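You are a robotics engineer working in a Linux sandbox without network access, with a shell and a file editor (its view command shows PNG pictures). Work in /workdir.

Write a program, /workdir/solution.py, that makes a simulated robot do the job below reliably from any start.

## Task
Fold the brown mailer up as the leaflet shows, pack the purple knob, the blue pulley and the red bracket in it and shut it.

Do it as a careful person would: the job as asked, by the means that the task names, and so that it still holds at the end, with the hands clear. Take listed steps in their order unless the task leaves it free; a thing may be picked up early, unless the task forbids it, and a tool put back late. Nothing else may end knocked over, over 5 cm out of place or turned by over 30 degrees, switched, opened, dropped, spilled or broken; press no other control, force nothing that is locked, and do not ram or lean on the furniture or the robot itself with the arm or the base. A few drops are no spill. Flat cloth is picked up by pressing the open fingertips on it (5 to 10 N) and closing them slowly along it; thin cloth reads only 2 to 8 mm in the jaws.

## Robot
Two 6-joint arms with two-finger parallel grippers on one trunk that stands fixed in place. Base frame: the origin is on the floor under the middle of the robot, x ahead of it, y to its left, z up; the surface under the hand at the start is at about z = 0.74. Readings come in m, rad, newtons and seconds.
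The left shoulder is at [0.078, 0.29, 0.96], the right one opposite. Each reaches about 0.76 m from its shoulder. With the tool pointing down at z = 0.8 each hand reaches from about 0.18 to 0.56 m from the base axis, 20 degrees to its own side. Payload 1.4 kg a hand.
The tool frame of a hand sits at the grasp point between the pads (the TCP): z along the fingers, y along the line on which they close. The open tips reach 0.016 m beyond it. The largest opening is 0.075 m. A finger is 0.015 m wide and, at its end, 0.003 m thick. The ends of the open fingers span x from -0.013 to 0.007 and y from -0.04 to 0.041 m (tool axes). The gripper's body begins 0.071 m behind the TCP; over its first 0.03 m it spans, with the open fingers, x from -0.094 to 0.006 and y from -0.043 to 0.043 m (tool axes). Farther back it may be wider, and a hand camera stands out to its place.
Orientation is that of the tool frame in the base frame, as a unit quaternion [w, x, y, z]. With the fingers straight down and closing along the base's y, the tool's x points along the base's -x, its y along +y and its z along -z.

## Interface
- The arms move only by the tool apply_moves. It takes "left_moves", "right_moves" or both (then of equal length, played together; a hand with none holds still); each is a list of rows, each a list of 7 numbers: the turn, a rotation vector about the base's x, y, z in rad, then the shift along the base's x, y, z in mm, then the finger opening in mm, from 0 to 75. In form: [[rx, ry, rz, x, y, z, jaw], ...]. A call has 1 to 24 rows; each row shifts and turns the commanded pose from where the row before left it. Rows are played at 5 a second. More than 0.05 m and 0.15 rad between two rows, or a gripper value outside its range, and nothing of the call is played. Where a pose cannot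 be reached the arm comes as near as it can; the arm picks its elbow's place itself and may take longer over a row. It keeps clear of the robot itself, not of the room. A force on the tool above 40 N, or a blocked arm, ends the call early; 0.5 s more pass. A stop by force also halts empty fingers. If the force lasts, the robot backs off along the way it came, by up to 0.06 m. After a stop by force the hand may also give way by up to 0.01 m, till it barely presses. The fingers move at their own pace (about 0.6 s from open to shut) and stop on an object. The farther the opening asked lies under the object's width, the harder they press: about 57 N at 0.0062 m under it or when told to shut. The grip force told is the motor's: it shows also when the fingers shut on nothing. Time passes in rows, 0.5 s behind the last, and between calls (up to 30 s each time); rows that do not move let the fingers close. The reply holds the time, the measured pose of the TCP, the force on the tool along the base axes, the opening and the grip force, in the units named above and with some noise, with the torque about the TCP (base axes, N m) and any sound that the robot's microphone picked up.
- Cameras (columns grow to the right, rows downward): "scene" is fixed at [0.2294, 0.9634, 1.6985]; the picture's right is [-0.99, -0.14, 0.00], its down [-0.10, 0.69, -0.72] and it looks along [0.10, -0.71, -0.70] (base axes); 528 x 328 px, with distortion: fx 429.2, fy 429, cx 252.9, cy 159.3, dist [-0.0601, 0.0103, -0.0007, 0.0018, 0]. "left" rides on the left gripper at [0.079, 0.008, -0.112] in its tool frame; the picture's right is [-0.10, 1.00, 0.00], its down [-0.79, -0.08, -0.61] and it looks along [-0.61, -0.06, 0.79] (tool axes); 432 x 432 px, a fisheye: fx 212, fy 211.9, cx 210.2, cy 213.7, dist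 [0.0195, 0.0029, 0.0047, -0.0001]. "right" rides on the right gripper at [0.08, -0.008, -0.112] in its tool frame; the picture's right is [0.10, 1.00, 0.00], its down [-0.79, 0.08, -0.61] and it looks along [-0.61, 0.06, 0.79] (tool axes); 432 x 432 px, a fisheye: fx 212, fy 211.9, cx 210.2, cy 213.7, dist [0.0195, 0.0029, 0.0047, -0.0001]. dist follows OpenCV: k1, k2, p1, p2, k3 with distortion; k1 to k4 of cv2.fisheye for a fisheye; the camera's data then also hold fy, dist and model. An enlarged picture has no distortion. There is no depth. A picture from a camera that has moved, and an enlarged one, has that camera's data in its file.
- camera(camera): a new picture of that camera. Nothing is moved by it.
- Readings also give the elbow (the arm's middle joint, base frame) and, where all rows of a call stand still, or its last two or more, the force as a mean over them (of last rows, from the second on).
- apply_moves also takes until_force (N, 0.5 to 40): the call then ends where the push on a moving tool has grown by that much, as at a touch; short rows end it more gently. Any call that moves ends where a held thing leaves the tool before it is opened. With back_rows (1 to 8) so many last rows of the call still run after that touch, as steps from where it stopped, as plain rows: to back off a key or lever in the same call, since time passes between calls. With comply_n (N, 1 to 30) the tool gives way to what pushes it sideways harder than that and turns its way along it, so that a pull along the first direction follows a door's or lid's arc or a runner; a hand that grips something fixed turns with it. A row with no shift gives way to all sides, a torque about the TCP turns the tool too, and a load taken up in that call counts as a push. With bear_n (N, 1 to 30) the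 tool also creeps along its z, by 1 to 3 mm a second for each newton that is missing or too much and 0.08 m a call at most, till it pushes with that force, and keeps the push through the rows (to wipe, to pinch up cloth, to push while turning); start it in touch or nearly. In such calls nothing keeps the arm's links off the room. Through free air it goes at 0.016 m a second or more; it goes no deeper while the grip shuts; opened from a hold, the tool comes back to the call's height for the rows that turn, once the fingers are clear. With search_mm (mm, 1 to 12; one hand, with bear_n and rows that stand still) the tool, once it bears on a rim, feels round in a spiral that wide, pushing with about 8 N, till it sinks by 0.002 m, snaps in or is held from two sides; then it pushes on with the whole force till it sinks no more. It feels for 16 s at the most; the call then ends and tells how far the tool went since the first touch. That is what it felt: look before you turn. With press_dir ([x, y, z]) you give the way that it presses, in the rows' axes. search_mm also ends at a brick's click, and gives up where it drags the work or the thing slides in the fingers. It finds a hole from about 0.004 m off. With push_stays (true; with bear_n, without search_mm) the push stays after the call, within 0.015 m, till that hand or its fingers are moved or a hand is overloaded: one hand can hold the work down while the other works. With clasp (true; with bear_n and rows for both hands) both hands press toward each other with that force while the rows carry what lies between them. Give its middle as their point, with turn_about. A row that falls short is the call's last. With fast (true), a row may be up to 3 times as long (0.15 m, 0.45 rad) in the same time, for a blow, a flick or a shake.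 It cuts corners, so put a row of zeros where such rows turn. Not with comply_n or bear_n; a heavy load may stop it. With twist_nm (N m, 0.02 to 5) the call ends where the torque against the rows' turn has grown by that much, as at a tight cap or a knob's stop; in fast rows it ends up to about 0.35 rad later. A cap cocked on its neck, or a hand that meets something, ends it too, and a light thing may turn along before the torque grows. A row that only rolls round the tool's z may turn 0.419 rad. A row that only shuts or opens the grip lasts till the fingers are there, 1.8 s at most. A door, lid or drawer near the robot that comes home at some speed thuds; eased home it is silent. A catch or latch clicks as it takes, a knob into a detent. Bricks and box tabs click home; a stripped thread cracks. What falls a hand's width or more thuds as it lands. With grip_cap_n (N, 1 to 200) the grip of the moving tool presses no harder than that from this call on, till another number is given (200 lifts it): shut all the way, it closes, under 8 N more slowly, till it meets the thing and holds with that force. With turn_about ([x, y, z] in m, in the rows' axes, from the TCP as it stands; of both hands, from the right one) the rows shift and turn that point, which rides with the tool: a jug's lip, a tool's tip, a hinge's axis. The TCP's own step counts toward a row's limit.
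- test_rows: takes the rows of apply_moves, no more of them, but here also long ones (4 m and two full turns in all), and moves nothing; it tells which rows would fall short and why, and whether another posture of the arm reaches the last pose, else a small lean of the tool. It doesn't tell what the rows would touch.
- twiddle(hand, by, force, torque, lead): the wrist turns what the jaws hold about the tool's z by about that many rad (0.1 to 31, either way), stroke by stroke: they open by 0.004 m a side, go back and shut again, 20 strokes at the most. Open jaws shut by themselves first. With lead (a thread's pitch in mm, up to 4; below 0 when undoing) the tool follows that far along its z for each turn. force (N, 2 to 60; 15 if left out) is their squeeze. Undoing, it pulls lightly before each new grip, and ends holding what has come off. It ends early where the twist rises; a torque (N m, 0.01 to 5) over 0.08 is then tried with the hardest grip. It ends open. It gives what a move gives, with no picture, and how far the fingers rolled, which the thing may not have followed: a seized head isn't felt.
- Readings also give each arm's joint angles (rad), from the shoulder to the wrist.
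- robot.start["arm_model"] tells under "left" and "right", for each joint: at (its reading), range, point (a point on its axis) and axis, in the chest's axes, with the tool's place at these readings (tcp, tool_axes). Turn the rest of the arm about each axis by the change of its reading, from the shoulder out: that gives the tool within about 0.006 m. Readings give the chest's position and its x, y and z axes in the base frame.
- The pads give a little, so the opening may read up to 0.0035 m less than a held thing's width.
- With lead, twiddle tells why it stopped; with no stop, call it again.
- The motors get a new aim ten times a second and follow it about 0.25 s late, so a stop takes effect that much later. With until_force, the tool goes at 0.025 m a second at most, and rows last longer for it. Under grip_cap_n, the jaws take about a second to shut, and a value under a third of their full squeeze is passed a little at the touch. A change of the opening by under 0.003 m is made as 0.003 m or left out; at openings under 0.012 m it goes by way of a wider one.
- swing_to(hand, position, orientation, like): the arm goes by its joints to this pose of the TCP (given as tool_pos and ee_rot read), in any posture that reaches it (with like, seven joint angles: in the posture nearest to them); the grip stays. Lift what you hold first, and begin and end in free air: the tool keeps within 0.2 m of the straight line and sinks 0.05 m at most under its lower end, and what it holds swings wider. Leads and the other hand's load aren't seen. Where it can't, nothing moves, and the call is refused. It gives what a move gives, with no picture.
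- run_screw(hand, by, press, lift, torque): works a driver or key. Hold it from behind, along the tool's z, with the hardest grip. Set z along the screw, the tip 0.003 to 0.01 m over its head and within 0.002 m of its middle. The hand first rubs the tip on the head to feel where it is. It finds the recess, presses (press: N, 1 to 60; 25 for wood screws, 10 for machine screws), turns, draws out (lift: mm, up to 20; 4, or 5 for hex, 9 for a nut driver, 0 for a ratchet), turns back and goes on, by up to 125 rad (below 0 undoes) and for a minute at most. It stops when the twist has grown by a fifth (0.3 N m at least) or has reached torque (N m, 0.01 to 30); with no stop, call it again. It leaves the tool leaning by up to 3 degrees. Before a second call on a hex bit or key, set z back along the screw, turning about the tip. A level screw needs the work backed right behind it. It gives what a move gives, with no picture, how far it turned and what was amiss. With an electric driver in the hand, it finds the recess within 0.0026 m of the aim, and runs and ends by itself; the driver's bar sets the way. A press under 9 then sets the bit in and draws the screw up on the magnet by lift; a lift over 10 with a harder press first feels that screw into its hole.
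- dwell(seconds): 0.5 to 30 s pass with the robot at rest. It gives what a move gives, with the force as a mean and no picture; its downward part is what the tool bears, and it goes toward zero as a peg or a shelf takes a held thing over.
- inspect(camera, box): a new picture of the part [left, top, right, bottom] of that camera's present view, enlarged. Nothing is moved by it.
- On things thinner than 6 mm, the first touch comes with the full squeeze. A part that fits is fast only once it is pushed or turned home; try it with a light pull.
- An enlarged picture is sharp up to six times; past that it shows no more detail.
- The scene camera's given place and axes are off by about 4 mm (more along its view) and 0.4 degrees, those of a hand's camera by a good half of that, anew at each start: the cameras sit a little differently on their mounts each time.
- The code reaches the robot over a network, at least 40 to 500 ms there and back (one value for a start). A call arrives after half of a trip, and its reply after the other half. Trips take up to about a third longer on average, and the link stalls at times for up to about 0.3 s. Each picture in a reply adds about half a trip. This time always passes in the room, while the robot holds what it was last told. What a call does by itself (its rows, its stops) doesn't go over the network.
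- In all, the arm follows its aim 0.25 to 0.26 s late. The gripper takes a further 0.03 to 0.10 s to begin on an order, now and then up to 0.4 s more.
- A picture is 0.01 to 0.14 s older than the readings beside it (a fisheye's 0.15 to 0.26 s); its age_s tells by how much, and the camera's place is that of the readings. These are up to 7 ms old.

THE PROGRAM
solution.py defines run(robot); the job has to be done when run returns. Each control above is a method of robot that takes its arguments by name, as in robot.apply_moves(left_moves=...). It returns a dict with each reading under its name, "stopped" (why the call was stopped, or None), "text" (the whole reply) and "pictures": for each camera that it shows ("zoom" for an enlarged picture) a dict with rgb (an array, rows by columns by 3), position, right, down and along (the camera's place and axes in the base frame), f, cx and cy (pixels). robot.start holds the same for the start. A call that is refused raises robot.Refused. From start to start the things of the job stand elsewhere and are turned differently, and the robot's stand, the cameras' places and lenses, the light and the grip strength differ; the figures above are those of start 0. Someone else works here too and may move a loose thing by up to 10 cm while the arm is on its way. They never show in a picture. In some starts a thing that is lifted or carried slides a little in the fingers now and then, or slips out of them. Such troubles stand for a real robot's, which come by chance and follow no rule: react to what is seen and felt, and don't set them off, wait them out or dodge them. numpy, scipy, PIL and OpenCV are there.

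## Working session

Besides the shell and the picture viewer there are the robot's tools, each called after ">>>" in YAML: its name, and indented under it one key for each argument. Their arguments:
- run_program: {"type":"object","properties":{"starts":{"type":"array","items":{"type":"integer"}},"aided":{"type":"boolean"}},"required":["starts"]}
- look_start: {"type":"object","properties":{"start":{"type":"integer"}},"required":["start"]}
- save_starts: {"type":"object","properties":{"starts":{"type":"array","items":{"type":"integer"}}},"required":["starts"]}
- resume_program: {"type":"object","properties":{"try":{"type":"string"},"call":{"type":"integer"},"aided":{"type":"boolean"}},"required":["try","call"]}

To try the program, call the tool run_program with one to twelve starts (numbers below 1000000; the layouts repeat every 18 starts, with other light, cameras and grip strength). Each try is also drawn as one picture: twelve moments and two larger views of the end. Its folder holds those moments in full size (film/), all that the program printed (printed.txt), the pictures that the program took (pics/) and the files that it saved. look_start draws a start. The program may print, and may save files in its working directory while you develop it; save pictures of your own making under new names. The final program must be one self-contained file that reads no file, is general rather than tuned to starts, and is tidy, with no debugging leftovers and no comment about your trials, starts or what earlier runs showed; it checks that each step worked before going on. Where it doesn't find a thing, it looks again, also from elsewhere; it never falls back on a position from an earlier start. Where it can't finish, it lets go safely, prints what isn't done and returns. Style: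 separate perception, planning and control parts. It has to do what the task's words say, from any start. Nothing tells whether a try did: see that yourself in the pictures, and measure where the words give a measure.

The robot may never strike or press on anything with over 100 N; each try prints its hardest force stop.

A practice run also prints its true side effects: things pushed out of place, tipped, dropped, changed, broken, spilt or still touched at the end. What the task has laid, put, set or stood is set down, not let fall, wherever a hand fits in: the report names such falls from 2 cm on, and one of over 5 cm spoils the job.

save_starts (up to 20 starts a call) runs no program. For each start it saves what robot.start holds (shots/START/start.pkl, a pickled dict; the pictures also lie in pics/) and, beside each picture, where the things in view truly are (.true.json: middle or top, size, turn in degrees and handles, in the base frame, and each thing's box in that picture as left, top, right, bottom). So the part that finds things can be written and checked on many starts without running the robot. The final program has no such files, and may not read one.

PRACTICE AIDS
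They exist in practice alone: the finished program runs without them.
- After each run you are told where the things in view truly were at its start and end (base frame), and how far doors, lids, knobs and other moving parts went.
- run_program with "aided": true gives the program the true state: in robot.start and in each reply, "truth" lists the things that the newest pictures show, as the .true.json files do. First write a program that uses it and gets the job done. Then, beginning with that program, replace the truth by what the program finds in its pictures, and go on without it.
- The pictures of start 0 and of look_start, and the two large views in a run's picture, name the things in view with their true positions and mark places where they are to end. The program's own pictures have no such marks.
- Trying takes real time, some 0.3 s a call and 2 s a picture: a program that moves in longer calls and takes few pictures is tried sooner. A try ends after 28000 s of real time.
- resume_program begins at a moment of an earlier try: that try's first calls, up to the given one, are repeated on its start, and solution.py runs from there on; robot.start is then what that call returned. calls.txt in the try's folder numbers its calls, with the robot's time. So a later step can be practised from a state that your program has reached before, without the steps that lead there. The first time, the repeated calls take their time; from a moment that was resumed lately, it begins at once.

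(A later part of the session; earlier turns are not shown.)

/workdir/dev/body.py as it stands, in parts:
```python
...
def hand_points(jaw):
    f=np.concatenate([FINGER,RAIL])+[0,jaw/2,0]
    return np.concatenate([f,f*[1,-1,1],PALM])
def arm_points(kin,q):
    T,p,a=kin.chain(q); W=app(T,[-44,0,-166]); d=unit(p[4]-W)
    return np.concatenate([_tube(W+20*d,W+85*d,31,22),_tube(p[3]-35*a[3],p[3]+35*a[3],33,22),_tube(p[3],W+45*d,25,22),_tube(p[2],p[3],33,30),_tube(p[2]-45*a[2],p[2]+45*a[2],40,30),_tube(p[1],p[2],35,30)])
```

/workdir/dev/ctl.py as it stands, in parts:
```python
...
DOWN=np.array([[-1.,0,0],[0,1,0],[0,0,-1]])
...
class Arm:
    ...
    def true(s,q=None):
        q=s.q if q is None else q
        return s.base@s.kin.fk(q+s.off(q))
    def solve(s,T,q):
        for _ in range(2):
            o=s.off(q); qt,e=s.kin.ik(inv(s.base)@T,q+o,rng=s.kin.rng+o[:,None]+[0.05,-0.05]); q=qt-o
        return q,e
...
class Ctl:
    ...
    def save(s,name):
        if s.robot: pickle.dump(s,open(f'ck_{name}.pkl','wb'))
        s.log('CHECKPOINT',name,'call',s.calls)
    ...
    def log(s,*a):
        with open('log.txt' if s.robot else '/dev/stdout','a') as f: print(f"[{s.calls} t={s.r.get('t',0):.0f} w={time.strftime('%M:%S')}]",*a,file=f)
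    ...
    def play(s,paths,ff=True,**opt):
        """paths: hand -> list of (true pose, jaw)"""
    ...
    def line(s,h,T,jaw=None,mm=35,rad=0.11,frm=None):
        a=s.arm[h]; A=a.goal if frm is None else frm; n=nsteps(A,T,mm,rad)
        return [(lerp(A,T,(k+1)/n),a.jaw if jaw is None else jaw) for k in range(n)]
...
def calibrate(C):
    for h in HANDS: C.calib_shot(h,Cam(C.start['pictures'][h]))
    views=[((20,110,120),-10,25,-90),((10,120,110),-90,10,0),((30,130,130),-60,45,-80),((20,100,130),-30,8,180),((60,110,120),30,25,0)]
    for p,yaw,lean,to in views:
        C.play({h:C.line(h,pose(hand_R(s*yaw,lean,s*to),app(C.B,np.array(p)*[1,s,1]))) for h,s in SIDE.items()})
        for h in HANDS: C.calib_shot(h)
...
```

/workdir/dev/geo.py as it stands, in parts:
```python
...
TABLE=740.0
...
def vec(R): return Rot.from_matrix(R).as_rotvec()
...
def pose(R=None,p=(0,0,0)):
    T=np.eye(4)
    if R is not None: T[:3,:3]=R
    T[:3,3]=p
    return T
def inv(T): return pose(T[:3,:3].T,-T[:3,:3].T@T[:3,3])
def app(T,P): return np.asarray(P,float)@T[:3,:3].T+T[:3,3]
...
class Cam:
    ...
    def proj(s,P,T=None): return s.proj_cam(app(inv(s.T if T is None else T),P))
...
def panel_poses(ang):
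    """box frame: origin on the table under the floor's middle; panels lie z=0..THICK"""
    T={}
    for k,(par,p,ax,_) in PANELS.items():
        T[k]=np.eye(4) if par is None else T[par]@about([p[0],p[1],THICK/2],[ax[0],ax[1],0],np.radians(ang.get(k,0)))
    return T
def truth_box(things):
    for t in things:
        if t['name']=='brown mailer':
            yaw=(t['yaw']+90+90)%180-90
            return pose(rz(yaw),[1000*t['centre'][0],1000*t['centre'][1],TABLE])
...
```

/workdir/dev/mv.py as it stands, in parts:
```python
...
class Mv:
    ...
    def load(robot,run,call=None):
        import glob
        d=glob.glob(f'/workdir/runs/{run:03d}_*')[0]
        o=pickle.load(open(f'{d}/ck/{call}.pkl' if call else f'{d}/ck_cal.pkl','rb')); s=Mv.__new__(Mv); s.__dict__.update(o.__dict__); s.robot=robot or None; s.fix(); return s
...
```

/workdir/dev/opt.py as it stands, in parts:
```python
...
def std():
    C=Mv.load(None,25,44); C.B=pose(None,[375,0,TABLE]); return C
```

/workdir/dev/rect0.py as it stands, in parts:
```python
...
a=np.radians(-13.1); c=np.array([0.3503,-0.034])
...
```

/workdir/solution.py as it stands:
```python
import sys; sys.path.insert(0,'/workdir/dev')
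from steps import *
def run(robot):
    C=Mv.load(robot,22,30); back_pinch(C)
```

View /workdir/view/a.png

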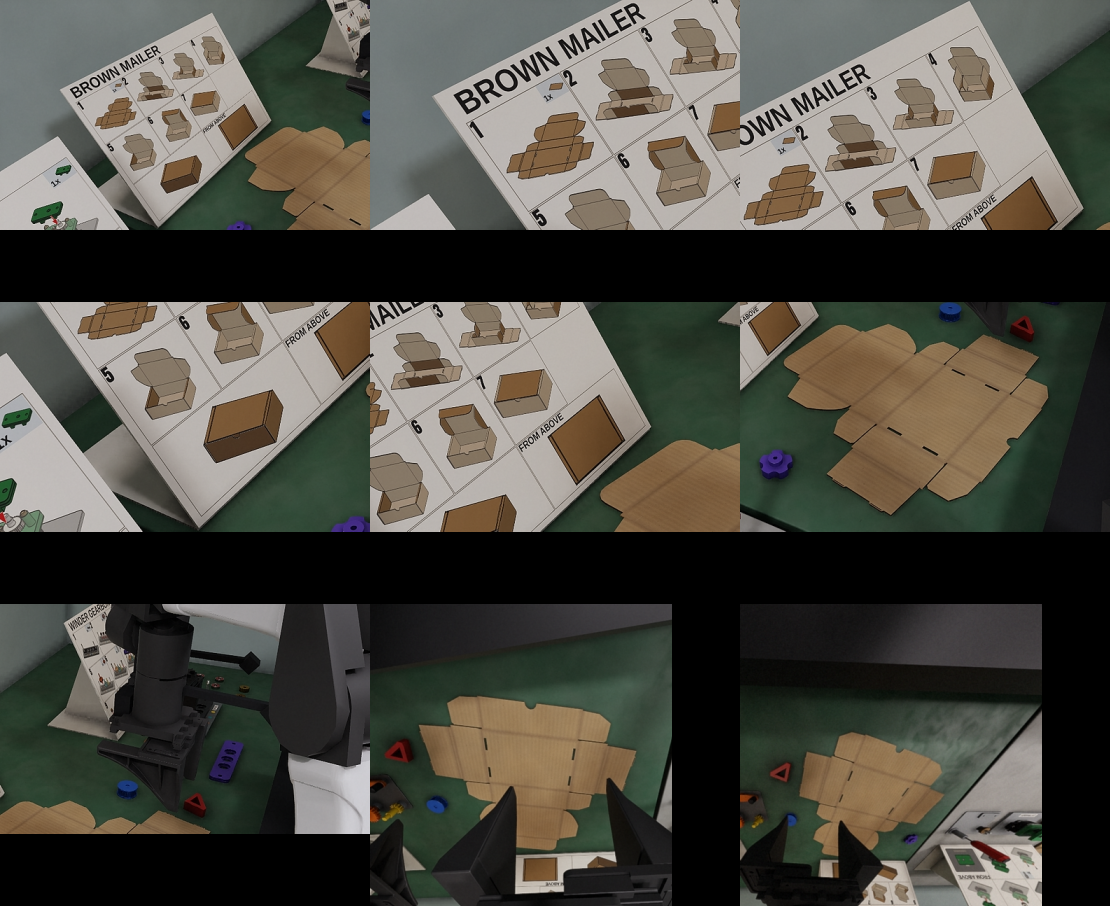

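```bash
cd /workdir; cat runs/006_start13/solution.py; cat dev/dry.py dev/opt.py; python3 -c "
import json,sys
sys.path.insert(0,'dev')
from geo import *
for s in range(18):
    th=sum([json.load(open(f'shots/{s}/pics/000_{c}.true.json'))['things'] for c in ['scene','left','right']],[])
    B=truth_box(th); o={}
    for t in th:
        if t['name'] in('purple knob','blue pulley','red bracket'): o[t['name'][:1]]=np.round(app(inv(B),1000*np.array(t['centre']))[:2]).astype(int).tolist()
    print(s,np.round(B[:2,3]),round(np.degrees(vec(B[:3,:3])[2])),o)
"
```

```text
import sys; sys.path.insert(0,'/workdir/dev')
from ctl import *
def run(robot):
    C=Ctl(robot); C.B=truth_box(robot.start['truth']); C.scene=Cam(robot.start['pictures']['scene'])
    C.play({h:C.line(h,pose(DOWN,[330,s*170,950])) for h,s in SIDE.items()})
    calibrate(C)
    C.play({h:C.line(h,pose(DOWN,[330,s*170,930])) for h,s in SIDE.items()})
    C.save('cal')
    shots=[]
    C.go('left',pose(hand_R(-90,35,-90),[380,130,900]))
    for yaw,jaw in ((0,0),(90,0),(90,75),(45,75)):
        C.go('right',pose(hand_R(yaw),[380,-60,880]),jaw=jaw)
        C.call('dwell',seconds=0.5)
        p=C.call('inspect',camera='left',box=[110,130,310,330])['pictures']['zoom']
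        p2=C.call('camera',camera='left')['pictures']['left']
        shots.append((p,p2,C.arm['left'].true()@C.arm['left'].mount,C.arm['right'].true(),jaw))
    pickle.dump((shots,C.trace),open('grip.pkl','wb'))
"""dry run of solution.py: python3 dev/dry.py"""
import sys,os,runpy
sys.path.insert(0,'/workdir/dev')
os.makedirs('/tmp/dry',exist_ok=True); os.chdir('/tmp/dry')
runpy.run_path('/workdir/solution.py')['run'](None)
from steps import *
from scipy.optimize import differential_evolution as de
def sdist(P,poly):
    return poly_dist(P,poly)
def clearance(C,h,A,angs,skip=(),near=-12,ik=True):
    a=C.arm[h]; H=hand_points(A.jaw); H=H[H[:,2]<near]; P=app(A.T,H); m={}
    if ik:
        q,e=a.solve(A.T,a.kin.ik(A.T,np.radians([30*(1),30,90,30,80,0]))[0]); m['ik']=30-10*e[1]-10*e[0]
        W=app(a.base,arm_points(a.kin,q+a.off(q))); P=np.concatenate([P,W[::2]]); m['q']=np.round(np.degrees(q)).astype(int).tolist()
    hb=np.r_[H[:,2],np.full(len(P)-len(H),-300)]
    m['tbl']=(P[hb<-45,2].min()-TABLE); m['plat']=np.hypot(np.maximum(P[:,0]-160,0),np.maximum(P[:,2]-850,0)).min()-20
    for ang in angs:
        PT=panel_poses(ang)
        for k,v in PANELS.items():
            if k in skip or np.allclose(PT[k],np.eye(4)): continue
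            L=app(inv(C.B@PT[k]),P); L=L[np.abs(L[:,2])<40]
            if len(L): m[k]=min(m.get(k,40),poly_dist(L,v[3]).min())
    return m
def worst(m): return min(v for k,v in m.items() if k!='q')
def show(m,lim=25): return ' '.join(f'{k}:{v}' if k=='q' else f'{k}:{v:.0f}' for k,v in m.items() if k=='q' or v<lim)
def search(fn,bounds,n=400,seed=0):
    r=np.random.default_rng(seed); b=np.array(bounds,float); X=r.uniform(b[:,0],b[:,1],(n,len(b))); S=np.array([fn(x) for x in X])
    for it in range(4):
        top=X[np.argsort(-S)[:8]]; Y=np.clip(np.repeat(top,12,0)+r.normal(size=(96,len(b)))*(b[:,1]-b[:,0])*0.07/(it+1),b[:,0],b[:,1])
        X=np.r_[X,Y]; S=np.r_[S,[fn(x) for x in Y]]
    i=np.argmax(S); return X[i],S[i]
def std():
    C=Mv.load(None,25,44); C.B=pose(None,[375,0,TABLE]); return C
0 [273.  50.] -21 {'p': [106, 299], 'b': [132, -218], 'r': [267, -193]}
1 [350. -34.] -13 {'p': [122, 254], 'b': [140, -237], 'r': [-4, -277]}
2 [334. -41.] -17 {'p': [118, 222], 'b': [245, -254], 'r': [111, -321]}
3 [389.  52.] -17 {'p': [176, 273], 'b': [143, -217], 'r': [71, -280]}
4 [320. -10.] 19 {'p': [271, 169], 'b': [129, -281], 'r': [-124, -259]}
5 [ 279. -103.] 7 {'p': [273, 172], 'b': [103, -261], 'r': [211, -193]}
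6 [303.  69.] 1 {'p': [170, 204], 'b': [88, -283], 'r': [189, -260]}
7 [306. -10.] -26 {'p': [108, 247], 'b': [227, -193], 'r': [146, -212]}
8 [262. -45.] 12 {'p': [324, 207], 'b': [232, -154], 'r': [184, -224]}
9 [329.  55.] -23 {'p': [95, 238], 'b': [320, -176], 'r': [156, -214]}
10 [277. 174.] 5 {'p': [146, 192], 'b': [268, -213], 'r': [63, -355]}
11 [253. -44.] -8 {'p': [220, 290], 'b': [309, -167], 'r': [206, -231]}
12 [355.  -9.] 37 {'p': [345, 19], 'b': [-189, -127], 'r': [6, -290]}
13 [369.  -2.] -7 {'p': [248, 185], 'b': [235, -245], 'r': [127, -256]}
14 [327. 101.] -8 {'p': [132, 216], 'b': [95, -305], 'r': [174, -288]}
15 [252. 252.] 18 {'p': [40, 281], 'b': [110, -206], 'r': [-9, -345]}
16 [286.  96.] -21 {'p': [141, 248], 'b': [255, -245], 'r': [36, -289]}
17 [374. -89.] 2 {'p': [195, 282], 'b': [-119, -218], 'r': [140, -196]}
```

```bash
cd /workdir; cat > solution.py <<'EOF'
import sys; sys.path.insert(0,'/workdir/dev')
from ctl import *
def run(robot):
    C=Ctl(robot); C.B=truth_box(robot.start['truth']); C.scene=Cam(robot.start['pictures']['scene'])
    C.log('begin')
    C.play({h:C.line(h,pose(DOWN,[330,s*170+C.B[1,3]*0.7,950])) for h,s in SIDE.items()})
    calibrate(C)
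    C.play({h:C.line(h,pose(DOWN,[330,s*170+C.B[1,3]*0.7,930])) for h,s in SIDE.items()})
    C.save('cal')
EOF
```

```text
(no output)
```

>>> run_program:
  starts: [0,5,11,15]
  aided: true

```text
start 0: the program ran to its end; ended at 18 s after 17 calls; force stops 0; side effects: none; picture: runs/026_start0/film.png
truly, at the start (base frame, m): brown mailer middle [0.273, 0.05, 0.741], turned -111.0 degrees; purple knob middle [0.479, 0.291, 0.75], turned 9.0 degrees; brown mailer inside top [0.277, 0.049, 0.743], turned -111.0 degrees; blue pulley middle [0.318, -0.201, 0.75], turned -165.0 degrees; red bracket middle [0.453, -0.226, 0.75], turned -50.0 degrees; brown mailer right back ear middle [0.311, -0.096, 0.741], turned to 0.0 degrees (shut 90.0, open 0.0); brown mailer right lid wing middle [0.402, -0.117, 0.741], turned to 0.0 degrees (shut 90.0, open 0.0); brown mailer right outer wall middle [0.227, -0.068, 0.741], turned to 0.0 degrees (shut 90.0, open 0.0); brown mailer right wall top middle [0.215, -0.098, 0.741], turned to 0.0 degrees (shut 90.0, open 0.0); brown mailer right inner wall middle [0.203, -0.128, 0.741], turned to 0.0 degrees (shut 90.0, open 0.0); brown mailer back wall middle [0.358, 0.017, 0.741], turned to -0.0 degrees (shut 90.0, open 0.0); brown mailer lid middle [0.44, -0.015, 0.741], turned to -0.0 degrees (shut 90.0, open 0.0); crank middle [0.356, -0.31, 0.766], turned 90.0 degrees; brown mailer left outer wall middle [0.32, 0.169, 0.741], turned to 0.0 degrees (shut 90.0, open 0.0); spool pinion middle [0.426, -0.296, 0.774], turned -90.0 degrees; brown mailer right front ear middle [0.145, -0.031, 0.741], turned to -0.0 degrees (shut 90.0, open 0.0)
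truly, at the end (base frame, m): brown mailer middle [0.273, 0.05, 0.741], turned -111.0 degrees; purple knob middle [0.479, 0.291, 0.75], turned 9.0 degrees; brown mailer inside top [0.277, 0.049, 0.743], turned -111.0 degrees; blue pulley middle [0.318, -0.201, 0.75], turned -165.0 degrees; red bracket middle [0.453, -0.226, 0.75], turned -50.0 degrees; brown mailer left wall top middle [0.332, 0.199, 0.741], turned to 0.0 degrees (shut 90.0, open 0.0); brown mailer left inner wall middle [0.343, 0.229, 0.741], turned to 0.0 degrees (shut 90.0, open 0.0); brown mailer left outer wall middle [0.32, 0.169, 0.741], turned to 0.0 degrees (shut 90.0, open 0.0); brown mailer right back ear middle [0.311, -0.096, 0.741], turned to 0.0 degrees (shut 90.0, open 0.0); brown mailer right lid wing middle [0.402, -0.117, 0.741], turned to 0.0 degrees (shut 90.0, open 0.0); brown mailer left front ear middle [0.235, 0.197, 0.741], turned to -0.0 degrees (shut 90.0, open 0.0); brown mailer left back ear middle [0.401, 0.131, 0.741], turned to 0.0 degrees (shut 90.0, open 0.0); brown mailer right wall top middle [0.215, -0.098, 0.741], turned to 0.0 degrees (shut 90.0, open 0.0); brown mailer right outer wall middle [0.227, -0.068, 0.741], turned to 0.0 degrees (shut 90.0, open 0.0); brown mailer right inner wall middle [0.203, -0.128, 0.741], turned to 0.0 degrees (shut 90.0, open 0.0); crank middle [0.356, -0.31, 0.766], turned 90.0 degrees
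truly, parts that move: brown mailer right back ear turns from 90 (shut) to 0 (open) degrees: 0 at the start, 0 to 0 on the way, 0 at the end; brown mailer right lid wing turns from 90 (shut) to 0 (open) degrees: 0 at the start, 0 to 0 on the way, 0 at the end; brown mailer right outer wall turns from 90 (shut) to 0 (open) degrees: 0 at the start, 0 to 0 on the way, 0 at the end; brown mailer right wall top turns from 90 (shut) to 0 (open) degrees: 0 at the start, 0 to 0 on the way, 0 at the end; brown mailer right inner wall turns from 90 (shut) to 0 (open) degrees: 0 at the start, 0 to 0 on the way, 0 at the end; brown mailer back wall turns from 90 (shut) to 0 (open) degrees: -0 at the start, -0 to -0 on the way, -0 at the end; brown mailer lid turns from 90 (shut) to 0 (open) degrees: -0 at the start, -0 to -0 on the way, -0 at the end; brown mailer left outer wall turns from 90 (shut) to 0 (open) degrees: 0 at the start, 0 to 0 on the way, 0 at the end

start 5: the program ran to its end; ended at 22 s after 17 calls; force stops 0; side effects: none; picture: runs/026_start5/film.png
truly, at the start (base frame, m): brown mailer middle [0.279, -0.103, 0.741], turned -83.0 degrees; purple knob middle [0.529, 0.101, 0.75], turned -85.0 degrees; brown mailer inside top [0.283, -0.102, 0.743], turned -83.0 degrees; blue pulley middle [0.413, -0.35, 0.75], turned 91.0 degrees; red bracket middle [0.512, -0.269, 0.75], turned 156.0 degrees; brown mailer left outer wall middle [0.264, 0.024, 0.741], turned to 0.0 degrees (shut 90.0, open 0.0); brown mailer left wall top middle [0.26, 0.056, 0.741], turned to 0.0 degrees (shut 90.0, open 0.0); brown mailer right inner wall middle [0.301, -0.293, 0.741], turned to 0.0 degrees (shut 90.0, open 0.0); brown mailer right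 wall top middle [0.297, -0.261, 0.741], turned to 0.0 degrees (shut 90.0, open 0.0); brown mailer left back ear middle [0.353, 0.029, 0.741], turned to 0.0 degrees (shut 90.0, open 0.0); brown mailer left inner wall middle [0.256, 0.088, 0.741], turned to 0.0 degrees (shut 90.0, open 0.0); brown mailer right outer wall middle [0.294, -0.229, 0.741], turned to 0.0 degrees (shut 90.0, open 0.0); brown mailer right back ear middle [0.382, -0.214, 0.741], turned to 0.0 degrees (shut 90.0, open 0.0); brown mailer left front ear middle [0.176, 0.008, 0.741], turned to -0.0 degrees (shut 90.0, open 0.0); brown mailer back wall middle [0.369, -0.092, 0.741], turned to -0.0 degrees (shut 90.0, open 0.0); brown mailer front wall middle [0.189, -0.113, 0.741], turned to 0.0 degrees (shut 90.0, open 0.0)
truly, at the end (base frame, m): brown mailer middle [0.279, -0.103, 0.741], turned -83.0 degrees; purple knob middle [0.529, 0.101, 0.75], turned -85.0 degrees; brown mailer inside top [0.283, -0.102, 0.743], turned -83.0 degrees; blue pulley middle [0.413, -0.35, 0.75], turned 91.0 degrees; red bracket middle [0.512, -0.269, 0.75], turned 156.0 degrees; brown mailer right outer wall middle [0.294, -0.229, 0.741], turned to 0.0 degrees (shut 90.0, open 0.0); brown mailer right wall top middle [0.297, -0.261, 0.741], turned to 0.0 degrees (shut 90.0, open 0.0); brown mailer right back ear middle [0.382, -0.214, 0.741], turned to 0.0 degrees (shut 90.0, open 0.0); brown mailer right inner wall middle [0.301, -0.293, 0.741], turned to 0.0 degrees (shut 90.0, open 0.0); brown mailer left back ear middle [0.353, 0.029, 0.741], turned to 0.0 degrees (shut 90.0, open 0.0); brown mailer left inner wall middle [0.256, 0.088, 0.741], turned to 0.0 degrees (shut 90.0, open 0.0); brown mailer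 left wall top middle [0.26, 0.056, 0.741], turned to 0.0 degrees (shut 90.0, open 0.0); brown mailer left outer wall middle [0.264, 0.024, 0.741], turned to 0.0 degrees (shut 90.0, open 0.0); brown mailer right front ear middle [0.204, -0.234, 0.741], turned to -0.0 degrees (shut 90.0, open 0.0); brown mailer left lid wing middle [0.446, 0.026, 0.741], turned to 0.0 degrees (shut 90.0, open 0.0); brown mailer right lid wing middle [0.471, -0.189, 0.741], turned to 0.0 degrees (shut 90.0, open 0.0)
truly, parts that move: brown mailer left outer wall turns from 90 (shut) to 0 (open) degrees: 0 at the start, 0 to 0 on the way, 0 at the end; brown mailer left wall top turns from 90 (shut) to 0 (open) degrees: 0 at the start, 0 to 0 on the way, 0 at the end; brown mailer right inner wall turns from 90 (shut) to 0 (open) degrees: 0 at the start, 0 to 0 on the way, 0 at the end; brown mailer right wall top turns from 90 (shut) to 0 (open) degrees: 0 at the start, 0 to 0 on the way, 0 at the end; brown mailer left back ear turns from 90 (shut) to 0 (open) degrees: 0 at the start, 0 to 0 on the way, 0 at the end; brown mailer left inner wall turns from 90 (shut) to 0 (open) degrees: 0 at the start, 0 to 0 on the way, 0 at the end; brown mailer right outer wall turns from 90 (shut) to 0 (open) degrees: 0 at the start, 0 to 0 on the way, 0 at the end; brown mailer right back ear turns from 90 (shut) to 0 (open) degrees: 0 at the start, 0 to 0 on the way, 0 at the end

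start 11: the program ran to its end; ended at 22 s after 17 calls; force stops 0; side effects: none; picture: runs/026_start11/film.png
truly, at the start (base frame, m): brown mailer middle [0.253, -0.044, 0.741], turned -98.0 degrees; purple knob middle [0.511, 0.213, 0.75], turned 32.0 degrees; brown mailer inside top [0.257, -0.045, 0.743], turned -98.0 degrees; blue pulley middle [0.536, -0.252, 0.75], turned -135.0 degrees; red bracket middle [0.425, -0.301, 0.75], turned -179.0 degrees; brown mailer left outer wall middle [0.272, 0.082, 0.741], turned to 0.0 degrees (shut 90.0, open 0.0); brown mailer left wall top middle [0.277, 0.114, 0.741], turned to 0.0 degrees (shut 90.0, open 0.0); brown mailer left inner wall middle [0.281, 0.146, 0.741], turned to 0.0 degrees (shut 90.0, open 0.0); bearing plate middle [0.27, -0.52, 0.744], turned -90.0 degrees; brown mailer left front ear middle [0.183, 0.09, 0.741], turned to -0.0 degrees (shut 90.0, open 0.0); brown mailer left back ear middle [0.359, 0.064, 0.741], turned to 0.0 degrees (shut 90.0, open 0.0); spacer tube middle [0.356, -0.5, 0.763], turned -90.0 degrees; spacer tube middle [0.356, -0.552, 0.763], turned -90.0 degrees; crank middle [0.356, -0.41, 0.766], turned 90.0 degrees; brown mailer front wall middle [0.164, -0.031, 0.741], turned to 0.0 degrees (shut 90.0, open 0.0); brown mailer back wall middle [0.343, -0.057, 0.741], turned to -0.0 degrees (shut 90.0, open 0.0)
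truly, at the end (base frame, m): brown mailer middle [0.253, -0.044, 0.741], turned -98.0 degrees; purple knob middle [0.511, 0.213, 0.75], turned 32.0 degrees; brown mailer inside top [0.257, -0.045, 0.743], turned -98.0 degrees; blue pulley middle [0.536, -0.252, 0.75], turned -135.0 degrees; red bracket middle [0.425, -0.301, 0.75], turned -179.0 degrees; brown mailer right back ear middle [0.324, -0.178, 0.741], turned to 0.0 degrees (shut 90.0, open 0.0); brown mailer left inner wall middle [0.281, 0.146, 0.741], turned to 0.0 degrees (shut 90.0, open 0.0); brown mailer left wall top middle [0.277, 0.114, 0.741], turned to 0.0 degrees (shut 90.0, open 0.0); brown mailer left back ear middle [0.359, 0.064, 0.741], turned to 0.0 degrees (shut 90.0, open 0.0); brown mailer left outer wall middle [0.272, 0.082, 0.741], turned to 0.0 degrees (shut 90.0, open 0.0); brown mailer right lid wing middle [0.417, -0.178, 0.741], turned to 0.0 degrees (shut 90.0, open 0.0); brown mailer right wall top middle [0.23, -0.202, 0.741], turned to 0.0 degrees (shut 90.0, open 0.0); brown mailer right outer wall middle [0.235, -0.17, 0.741], turned to 0.0 degrees (shut 90.0, open 0.0); brown mailer right inner wall middle [0.225, -0.234, 0.741], turned to 0.0 degrees (shut 90.0, open 0.0); brown mailer back wall middle [0.343, -0.057, 0.741], turned to -0.0 degrees (shut 90.0, open 0.0); brown mailer left lid wing middle [0.448, 0.037, 0.741], turned to 0.0 degrees (shut 90.0, open 0.0)
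truly, parts that move: brown mailer left outer wall turns from 90 (shut) to 0 (open) degrees: 0 at the start, 0 to 0 on the way, 0 at the end; brown mailer left wall top turns from 90 (shut) to 0 (open) degrees: 0 at the start, 0 to 0 on the way, 0 at the end; brown mailer left inner wall turns from 90 (shut) to 0 (open) degrees: 0 at the start, 0 to 0 on the way, 0 at the end; brown mailer left front ear turns from 90 (shut) to 0 (open) degrees: -0 at the start, -0 to -0 on the way, -0 at the end; brown mailer left back ear turns from 90 (shut) to 0 (open) degrees: 0 at the start, 0 to 0 on the way, 0 at the end; brown mailer front wall turns from 90 (shut) to 0 (open) degrees: 0 at the start, 0 to 0 on the way, 0 at the end; brown mailer back wall turns from 90 (shut) to 0 (open) degrees: -0 at the start, -0 to -0 on the way, -0 at the end; brown mailer right back ear turns from 90 (shut) to 0 (open) degrees: 0 at the start, 0 to 0 on the way, 0 at the end

start 15: the program crashed; ended at 10 s after 10 calls; force stops 0; side effects: none; picture: runs/026_start15/film.png
truly, at the start (base frame, m): brown mailer middle [0.252, 0.252, 0.741], turned -72.0 degrees; purple knob middle [0.203, 0.532, 0.75], turned 65.0 degrees; brown mailer inside top [0.256, 0.253, 0.743], turned -72.0 degrees; blue pulley middle [0.42, 0.09, 0.75], turned 65.0 degrees; red bracket middle [0.35, -0.079, 0.75], turned 15.0 degrees; brown mailer right inner wall middle [0.31, 0.069, 0.741], turned to 0.0 degrees (shut 90.0, open 0.0); brown mailer right wall top middle [0.301, 0.1, 0.741], turned to 0.0 degrees (shut 90.0, open 0.0); brown mailer right front ear middle [0.204, 0.108, 0.741], turned to -0.0 degrees (shut 90.0, open 0.0); brown mailer right outer wall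 middle [0.291, 0.13, 0.741], turned to 0.0 degrees (shut 90.0, open 0.0); brown mailer left back ear middle [0.3, 0.396, 0.741], turned to 0.0 degrees (shut 90.0, open 0.0); brown mailer left lid wing middle [0.391, 0.41, 0.741], turned to 0.0 degrees (shut 90.0, open 0.0); brown mailer left wall top middle [0.203, 0.404, 0.741], turned to 0.0 degrees (shut 90.0, open 0.0); brown mailer left outer wall middle [0.213, 0.373, 0.741], turned to 0.0 degrees (shut 90.0, open 0.0); mailer leaflet middle [0.479, 0.54, 0.873], turned -28.0 degrees; brown mailer right back ear middle [0.374, 0.163, 0.741], turned to 0.0 degrees (shut 90.0, open 0.0); brown mailer left inner wall middle [0.194, 0.435, 0.741], turned to 0.0 degrees (shut 90.0, open 0.0)
truly, at the end (base frame, m): brown mailer middle [0.252, 0.252, 0.741], turned -72.0 degrees; purple knob middle [0.203, 0.532, 0.75], turned 65.0 degrees; brown mailer inside top [0.256, 0.253, 0.743], turned -72.0 degrees; blue pulley middle [0.42, 0.09, 0.75], turned 65.0 degrees; red bracket middle [0.35, -0.079, 0.75], turned 15.0 degrees; brown mailer right outer wall middle [0.291, 0.13, 0.741], turned to 0.0 degrees (shut 90.0, open 0.0); brown mailer left outer wall middle [0.213, 0.373, 0.741], turned to 0.0 degrees (shut 90.0, open 0.0); brown mailer right wall top middle [0.301, 0.1, 0.741], turned to 0.0 degrees (shut 90.0, open 0.0); brown mailer left wall top middle [0.203, 0.404, 0.741], turned to 0.0 degrees (shut 90.0, open 0.0); brown mailer right back ear middle [0.374, 0.163, 0.741], turned to 0.0 degrees (shut 90.0, open 0.0); brown mailer left back ear middle [0.3, 0.396, 0.741], turned to 0.0 degrees (shut 90.0, open 0.0); brown mailer right inner wall middle [0.31, 0.069, 0.741], turned to 0.0 degrees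 (shut 90.0, open 0.0); brown mailer left inner wall middle [0.194, 0.435, 0.741], turned to 0.0 degrees (shut 90.0, open 0.0); brown mailer right front ear middle [0.204, 0.108, 0.741], turned to -0.0 degrees (shut 90.0, open 0.0); brown mailer left front ear middle [0.13, 0.341, 0.741], turned to -0.0 degrees (shut 90.0, open 0.0); brown mailer back wall middle [0.338, 0.279, 0.741], turned to -0.0 degrees (shut 90.0, open 0.0)
truly, parts that move: brown mailer right inner wall turns from 90 (shut) to 0 (open) degrees: 0 at the start, 0 to 0 on the way, 0 at the end; brown mailer right wall top turns from 90 (shut) to 0 (open) degrees: 0 at the start, 0 to 0 on the way, 0 at the end; brown mailer right front ear turns from 90 (shut) to 0 (open) degrees: -0 at the start, -0 to -0 on the way, -0 at the end; brown mailer right outer wall turns from 90 (shut) to 0 (open) degrees: 0 at the start, 0 to 0 on the way, 0 at the end; brown mailer left back ear turns from 90 (shut) to 0 (open) degrees: 0 at the start, 0 to 0 on the way, 0 at the end; brown mailer left lid wing turns from 90 (shut) to 0 (open) degrees: 0 at the start, 0 to 0 on the way, 0 at the end; brown mailer left wall top turns from 90 (shut) to 0 (open) degrees: 0 at the start, 0 to 0 on the way, 0 at the end; brown mailer left outer wall turns from 90 (shut) to 0 (open) degrees: 0 at the start, 0 to 0 on the way, 0 at the end
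Traceback (most recent call last):
  File "solution.py", line 7, in run
    calibrate(C)
    ~~~~~~~~~^^^
  File "/workdir/dev/ctl.py", line 144, in calibrate
    C.play({h:C.line(h,pose(hand_R(s*yaw,lean,s*to),app(C.B,np.array(p)*[1,s,1]))) for h,s in SIDE.items()})
    ~~~~~~^^^^^^^^^^^^^^^^^^^^^^^^^^^^^^^^^^^^^^^^^^^^^^^^^^^^^^^^^^^^^^^^^^^^^^^^^^^^^^^^^^^^^^^^^^^^^^^^^^
  File "/workdir/dev/ctl.py", line 91, in play
    if e[0]>3: raise RuntimeError(f'IK short {h} {e} {np.degrees(q)} {T[:3,3]}')
               ^^^^^^^^^^^^^^^^^^^^^^^^^^^^^^^^^^^^^^^^^^^^^^^^^^^^^^^^^^^^^^^^^
RuntimeError: IK short right (np.float64(3.625561616483551), np.float64(4.586297866588276)) [58.539 76.905  5.208 85.135 83.902 23.146] [305.462 158.056 869.945]
```

```bash
cd /workdir; for R in $(ls -d runs/*|tail -4); do echo $R; (head -1 $R/log.txt; tail -3 $R/log.txt) | cut -c1-220; done
```

```text
runs/026_start0
[0 t=0 w=19:39] begin
[15 t=15 w=20:10] calib left 123 0.1 pred err [-1.   1.1 -0.9] [-0.  -0.3  0.2 -0.7 -0.1  4.7 -1.1  2.9  3.9  0.6 -0.3  0.2  0.4  0.1 -3.1  0.   0.1 -0. ]
[16 t=15 w=20:11] calib right 124 0.08 pred err [-0.1 -1.1 -0.8] [ 0.  -0.1  0.2  0.5 -1.2  0.4  8.6 -4.5 -1.5 -0.5 -0.9  0.2 -0.9 -0.6  3.8  0.  -0.1 -0. ]
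[17 t=18 w=20:14] CHECKPOINT cal call 17
runs/026_start11
[0 t=0 w=19:39] begin
[15 t=19 w=20:14] calib left 117 0.11 pred err [-1.1  0.5 -0.9] [-0.  -0.1  0.2  0.9  0.8  1.9  4.4 -0.8 -0.1  0.4 -0.7  0.2  0.6  0.8  3.9  0.1  0.1 -0. ]
[16 t=19 w=20:15] calib right 124 0.08 pred err [-1.  -1.   0.7] [ 0.  -0.2  0.5 -1.3  1.2 -1.9  0.   2.1 -3.3  0.3 -1.2  0.6  1.4  1.7 -0.6  0.1  0.2  0. ]
[17 t=22 w=20:19] CHECKPOINT cal call 17
runs/026_start15
[0 t=0 w=19:38] begin
[7 t=7 w=19:53] calib right 102 0.12 pred err [-1.   0.7 -1.6] [-0.   0.  -0.   0.  -1.7  0.   2.7 -3.2  2.5 -0.5 -0.5 -0.7 -0.4  0.2 -0.3 -0.1 -0.   0. ]
[9 t=10 w=19:57] calib left 157 0.07 pred err [ 0.8 -0.3 -0. ] [-0.  -0.3 -0.1  1.1 -1.1  1.3  7.1 -0.2 -1.3 -0.  -0.4  0.9 -1.  -1.  -0.3 -0.1 -0.   0.1]
[10 t=10 w=19:59] calib right 136 0.1 pred err [-1.9  1.9 -0.8] [-0.  -0.   0.   0.5 -2.   0.5  7.4 -4.1 -0.6 -0.4 -1.  -0.2 -0.5 -0.   0.5 -0.3  0.   0.1]
runs/026_start5
[0 t=0 w=19:39] begin
[15 t=19 w=20:14] calib left 125 0.13 pred err [-1.   0.3 -0.5] [-0.  -0.1  0.2  0.7  0.  -2.3  3.1 -3.9 -3.4  0.3 -1.3  0.5 -0.9  0.4  3.4 -0.2 -0.2 -0.1]
[16 t=19 w=20:15] calib right 125 0.09 pred err [-0.6 -0.5  0.2] [ 0.  -0.2  0.2 -2.4 -0.3  4.9 -6.8 -5.7  0.1  0.1 -0.7  0.3  1.1 -1.2 -2.3 -0.3 -0.  -0.1]
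[17 t=22 w=20:18] CHECKPOINT cal call 17
```

```bash
cd /workdir; python3 -c "
import json,sys,glob
sys.path.insert(0,'dev')
from geo import *
names={}
for s in range(18):
    th=sum([json.load(open(f'shots/{s}/pics/000_{c}.true.json'))['things'] for c in ['scene','left','right']],[])
    B=truth_box(th); o={}
    for t in th:
        if 'brown mailer' in t['name'] or t['name'] in('purple knob','blue pulley','red bracket'): continue
        o[t['name']]=(np.round(1000*np.array(t.get('centre',t.get('top')))[:2]).astype(int).tolist(),round(1000*t['foot_top_z'][1]-740) if 'foot_top_z' in t else None)
    print(s,np.round(B[:2,3]),round(np.degrees(vec(B[:3,:3])[2])),'; '.join(f'{k[:12]} {v[0][0]},{v[0][1]},{v[1]}' for k,v in o.items()))
"
```

```text
0 [273.  50.] -21 crank 356,-310,49; spool pinion 426,-296,65
1 [350. -34.] -13 crank 356,-410,49; spool pinion 426,-396,65
2 [334. -41.] -17 
3 [389.  52.] -17 
4 [320. -10.] 19 crank 356,-360,49; spool pinion 426,-346,65
5 [ 279. -103.] 7 
6 [303.  69.] 1 
7 [306. -10.] -26 spool pinion 426,-396,65; crank 356,-410,49; crank gear 426,-466,83
8 [262. -45.] 12 crank 356,-360,49; spool pinion 426,-346,65
9 [329.  55.] -23 bearing plat 320,-420,9; spacer tube 406,-400,43; double gear 476,-448,65
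10 [277. 174.] 5 crank 356,-260,49
11 [253. -44.] -8 bearing plat 270,-520,9; spacer tube 356,-552,43; crank 356,-410,49
12 [355.  -9.] 37 crank 356,-360,49
13 [369.  -2.] -7 bearing plat 370,-470,9; spacer tube 456,-450,43
14 [327. 101.] -8 
15 [252. 252.] 18 mailer leafl 479,540,265
16 [286.  96.] -21 
17 [374. -89.] 2 
```

```bash
cd /workdir; cat dev/rect0.py; cat > dev/topv.py <<'EOF'
from geo import *
import pickle,sys
ims=[]
for s in map(int,sys.argv[1:]):
    d=pickle.load(open(f'/workdir/shots/{s}/start.pkl','rb')); c=Cam(d['pictures']['scene'])
    X,Y=np.meshgrid(np.arange(800,60,-2.5),np.arange(750,-650,-2.5),indexing='ij')
    px=c.proj(np.stack([X,Y,X*0+TABLE],-1)).astype('f4'); im=cv2.remap(c.rgb[:,:,::-1].copy(),px[...,0],px[...,1],cv2.INTER_LINEAR)
    im=(255*(im/255)**0.75).astype(np.uint8)
    for x in range(100,800,100):
        for y in range(-600,800,100): cv2.circle(im,(int((750-y)/2.5),int((800-x)/2.5)),2 if y==0 or x==400 else 1,(0,255,255),-1)
    cv2.putText(im,str(s),(4,20),0,0.7,(0,255,255),2); ims.append(im)
while len(ims)%3: ims.append(ims[0]*0)
cv2.imwrite('/workdir/view/a.png',np.vstack([np.hstack(ims[i:i+3]) for i in range(0,len(ims),3)]))
EOF
python3 dev/topv.py 0 3 5 8 10 12 15 16 17
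```

```text
import pickle, numpy as np, cv2,glob
z=pickle.load(open(glob.glob('runs/003_start1/**/zooms.pkl',recursive=True)[0],'rb'))
a=np.radians(-13.1); c=np.array([0.3503,-0.034])
S=3 # px per mm
U,V=np.meshgrid(np.arange(-140,310,1/S),np.arange(240,-240,-1/S))
X=np.stack([c[0]+(U*np.cos(a)-V*np.sin(a))/1000,c[1]+(U*np.sin(a)+V*np.cos(a))/1000,0*U+0.7428],-1)
acc=np.zeros(U.shape+(3,));w=np.zeros(U.shape)
for p in z:
    d=X-p['position']; zz=d@p['along']
    x=(p['f']*(d@p['right'])/zz+p['cx']).astype('f4'); y=(p['f']*(d@p['down'])/zz+p['cy']).astype('f4')
    im=cv2.remap(p['rgb'],x,y,cv2.INTER_CUBIC).astype(float)
    m=(x>2)&(x<525)&(y>2)&(y<325)
    acc+=im*m[...,None]; w+=m
im=np.clip(acc/np.maximum(w,1)[...,None]*1.4,0,255).astype('u1')[:,:,::-1].copy()
cv2.imwrite('view/rect_raw.png',im)
for u in range(-140,310,20):
    cv2.line(im,((u+140)*S,0),((u+140)*S,12),(255,255,255),1); cv2.putText(im,str(u),((u+140)*S-10,24),0,0.4,(255,255,255),1)
for v in range(-240,240,20):
    cv2.line(im,(0,(240-v)*S),(12,(240-v)*S),(255,255,255),1); cv2.putText(im,str(v),(14,(240-v)*S+4),0,0.4,(255,255,255),1)
cv2.imwrite('view/a.png',im)
```

View /workdir/view/a.png

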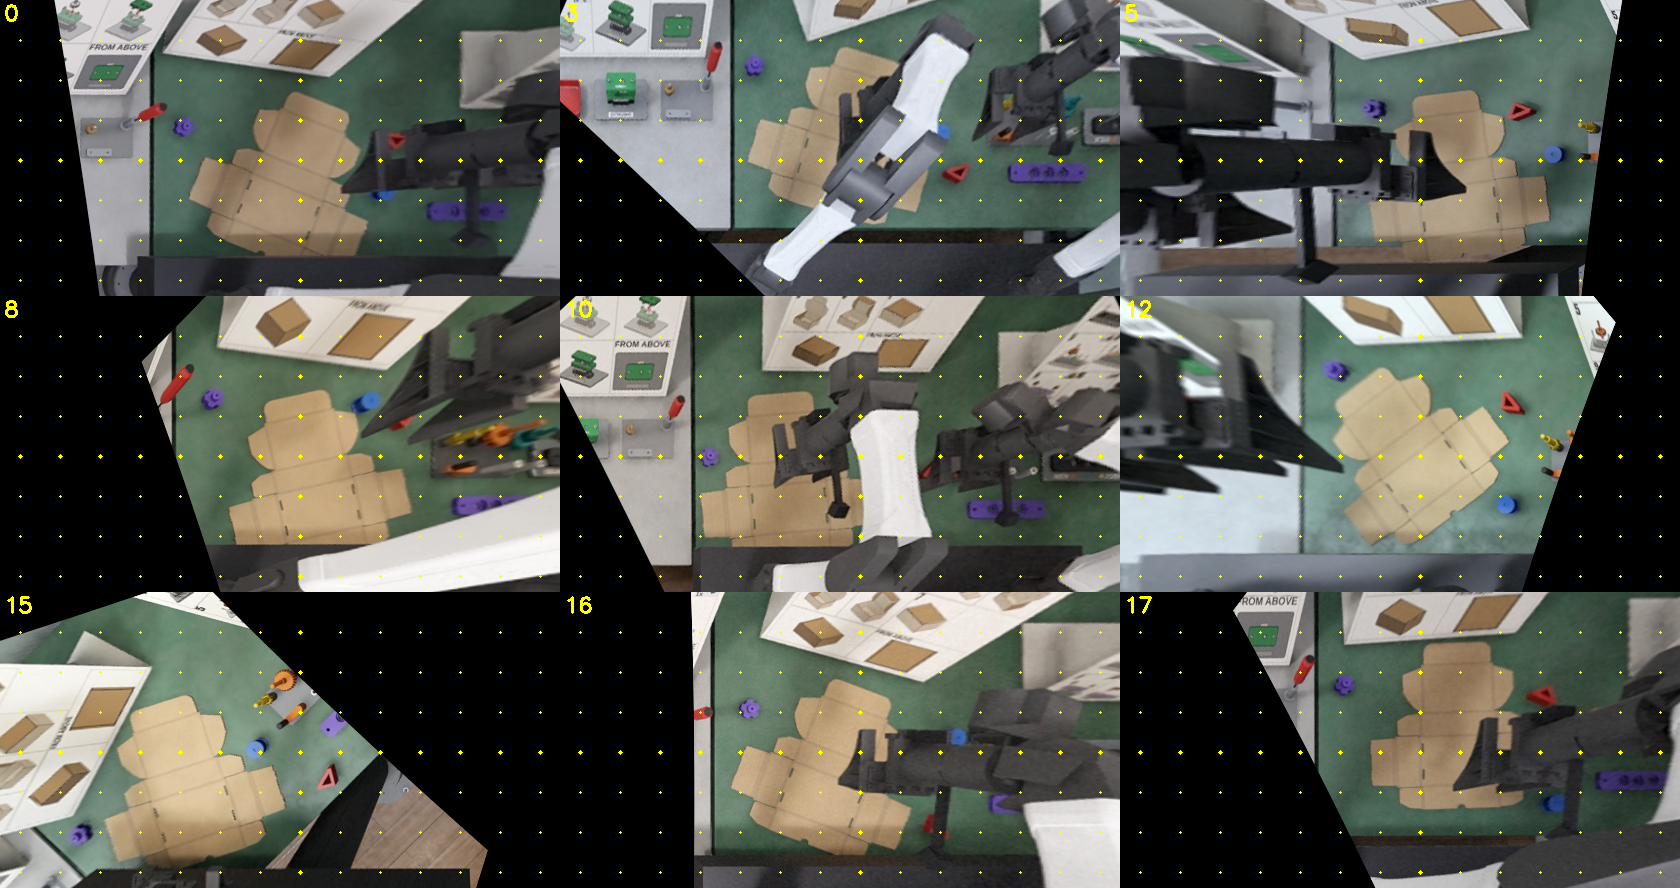

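```bash
cd /workdir; cat > /tmp/t1.py <<'EOF'
import sys; sys.path.insert(0,'/workdir/dev')
from opt import *
C=std(); h='left'; a=C.arm[h]
def G(fore,u=200,d=24):
    R=rx(-90)@ry(fore)@DOWN; return pose(R,np.array([u,87+d,THICK/2])-R@[-1.5,0,TIP])
H=hand_points(0); H=H[H[:,2]<-25]
def ev(B,th,lid,phi,fore,q0):
    T=B@panel_poses(dict(back=th,lid=lid,wingL=phi))['wingL']@G(fore)
    q,e=a.solve(T,q0); P=np.concatenate([app(a.true(q),H),app(a.base,arm_points(a.kin,q+a.off(q)))])
    return q,e,P[:,2].min()-TABLE,np.hypot(np.maximum(P[:,0]-160,0),np.maximum(P[:,2]-850,0)).min()
for X,Y,yaw in ((375,0,0),(420,0,0),(420,100,0),(420,-70,0),(420,0,-20),(420,0,20)):
  B=pose(rz(yaw),[X,Y,TABLE]); print('box',X,Y,yaw)
  for th,lid in ((90,0),(115,0),(145,-5)):
    out=[]
    for phi in (-8,5,20,35):
      for fore in (0,15,30,45,60):
        best=None
        for q0 in ([30,30,60,-30,140,-60],[0,30,90,30,90,-90]):
            q,e,t,p=ev(B,th,lid,phi,fore,np.radians(q0))
            sc=min(t-10,p-25,40-10*e[1]-10*e[0])
            if best is None or sc>best[0]: best=(sc,phi,fore,np.round(np.degrees(q)).astype(int).tolist(),round(e[1]),round(t),round(p))
        out.append(best)
    out.sort(key=lambda x:-x[0]); print(' ',th,*[f'[{o[0]:.0f} phi{o[1]} f{o[2]} q{o[3]} e{o[4]} t{o[5]} p{o[6]}]' for o in out[:3]])
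print(np.degrees(a.kin.rng).round().tolist())
EOF
python3 /tmp/t1.py
```

```text
box 375 0 0
  90 [40 phi35 f45 q[21, 6, 128, 2, 67, -27] e0 t152 p108] [40 phi20 f45 q[17, 11, 120, 13, 55, -45] e0 t152 p104] [40 phi20 f30 q[12, 10, 132, -9, 42, -41] e0 t112 p105]
  115 [40 phi20 f60 q[35, -6, 147, -9, 85, -41] e0 t139 p107] [40 phi-8 f45 q[20, 0, 138, 5, 54, -79] e0 t138 p110] [40 phi35 f60 q[39, -7, 150, -16, 94, -25] e0 t124 p78]
  145 [33 phi-8 f15 q[8, 21, 164, -50, 21, -100] e0 t43 p64] [30 phi-8 f30 q[18, 13, 172, -62, 44, -86] e0 t69 p55] [21 phi5 f60 q[52, 6, 172, -59, 104, -56] e1 t89 p46]
box 420 0 0
  90 [40 phi20 f45 q[15, 20, 108, 18, 54, -47] e0 t152 p99] [40 phi20 f30 q[10, 18, 121, -5, 41, -42] e0 t112 p101] [40 phi5 f60 q[19, 31, 85, 47, 62, -65] e0 t176 p93]
  115 [40 phi20 f60 q[30, 3, 138, -9, 81, -45] e0 t139 p109] [40 phi5 f45 q[19, 5, 139, -11, 56, -65] e0 t121 p108] [40 phi-8 f45 q[17, 9, 128, 8, 52, -82] e0 t138 p106]
  145 [40 phi5 f45 q[29, 23, 171, -82, 70, -67] e0 t64 p71] [40 phi-8 f60 q[40, 6, 162, -45, 91, -74] e0 t99 p81] [40 phi-8 f45 q[27, 9, 165, -52, 65, -81] e0 t92 p85]
box 420 100 0
  90 [40 phi35 f45 q[2, 12, 119, 13, 56, -45] e0 t152 p104] [40 phi35 f30 q[-3, 11, 132, -9, 42, -41] e0 t112 p105] [40 phi20 f60 q[6, 23, 98, 41, 63, -62] e0 t176 p98]
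  115 [40 phi5 f60 q[8, -1, 137, 9, 64, -78] e0 t151 p110] [40 phi20 f60 q[9, -4, 144, -4, 67, -61] e0 t139 p108] [40 phi-8 f60 q[7, 3, 130, 19, 63, -93] e0 t156 p109]
  145 [40 phi-8 f45 q[-2, 2, 166, -32, 44, -106] e0 t92 p85] [40 phi-8 f60 q[12, -4, 171, -41, 69, -92] e0 t99 p81] [28 phi5 f30 q[-14, 22, 165, -50, 20, -104] e0 t38 p78]
box 420 -70 0
  90 [40 phi20 f45 q[25, 24, 104, 13, 60, -37] e0 t152 p97] [40 phi5 f30 q[18, 29, 103, 10, 36, -52] e0 t112 p94] [40 phi5 f45 q[22, 31, 91, 29, 51, -56] e0 t152 p93]
  115 [40 phi5 f60 q[38, 12, 124, 1, 81, -52] e0 t151 p103] [40 phi-8 f45 q[29, 13, 124, 1, 59, -70] e0 t138 p103] [40 phi20 f60 q[41, 10, 129, -9, 89, -37] e0 t139 p104]
  145 [40 phi-8 f60 q[51, 14, 151, -41, 100, -67] e0 t99 p81] [40 phi5 f60 q[53, 18, 154, -54, 105, -55] e0 t87 p81] [40 phi-8 f45 q[41, 15, 156, -53, 78, -72] e0 t92 p85]
box 420 0 -20
  90 [40 phi35 f45 q[17, 29, 95, 24, 53, -50] e0 t152 p94] [40 phi35 f30 q[12, 26, 109, 2, 39, -46] e0 t112 p95] [40 phi20 f60 q[21, 41, 68, 55, 62, -68] e0 t176 p88]
  115 [40 phi20 f60 q[21, 12, 125, 2, 62, -68] e0 t139 p104] [40 phi5 f60 q[20, 16, 117, 15, 60, -86] e0 t151 p102] [40 phi20 f45 q[14, 15, 129, -8, 44, -71] e0 t102 p102]
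  145 [40 phi-8 f45 q[11, 16, 145, -19, 40, -114] e0 t92 p102] [40 phi-8 f60 q[20, 11, 153, -33, 60, -101] e0 t99 p105] [40 phi5 f60 q[20, 15, 158, -50, 60, -86] e0 t87 p102]
box 420 0 20
  90 [40 phi5 f45 q[15, 11, 121, 11, 57, -42] e0 t152 p105] [40 phi5 f30 q[10, 9, 134, -12, 44, -37] e0 t112 p106] [40 phi-8 f60 q[19, 21, 100, 38, 64, -57] e0 t176 p98]
  115 [40 phi-8 f45 q[28, -3, 144, -9, 72, -54] e0 t138 p109] [40 phi-8 f60 q[36, 1, 134, 6, 88, -50] e0 t156 p110] [40 phi5 f60 q[39, -1, 138, -1, 95, -36] e0 t151 p110]
  145 [38 phi-8 f60 q[60, 9, 155, -32, 122, -46] e0 t99 p63] [33 phi-8 f45 q[52, 8, 167, -56, 104, -56] e0 t92 p58] [18 phi5 f45 q[58, 22, 169, -79, 115, -46] e0 t64 p43]
[[-148.0, 173.0], [-88.0, 118.0], [2.0, 175.0], [-88.0, 88.0], [2.0, 178.0], [-118.0, 118.0]]
```

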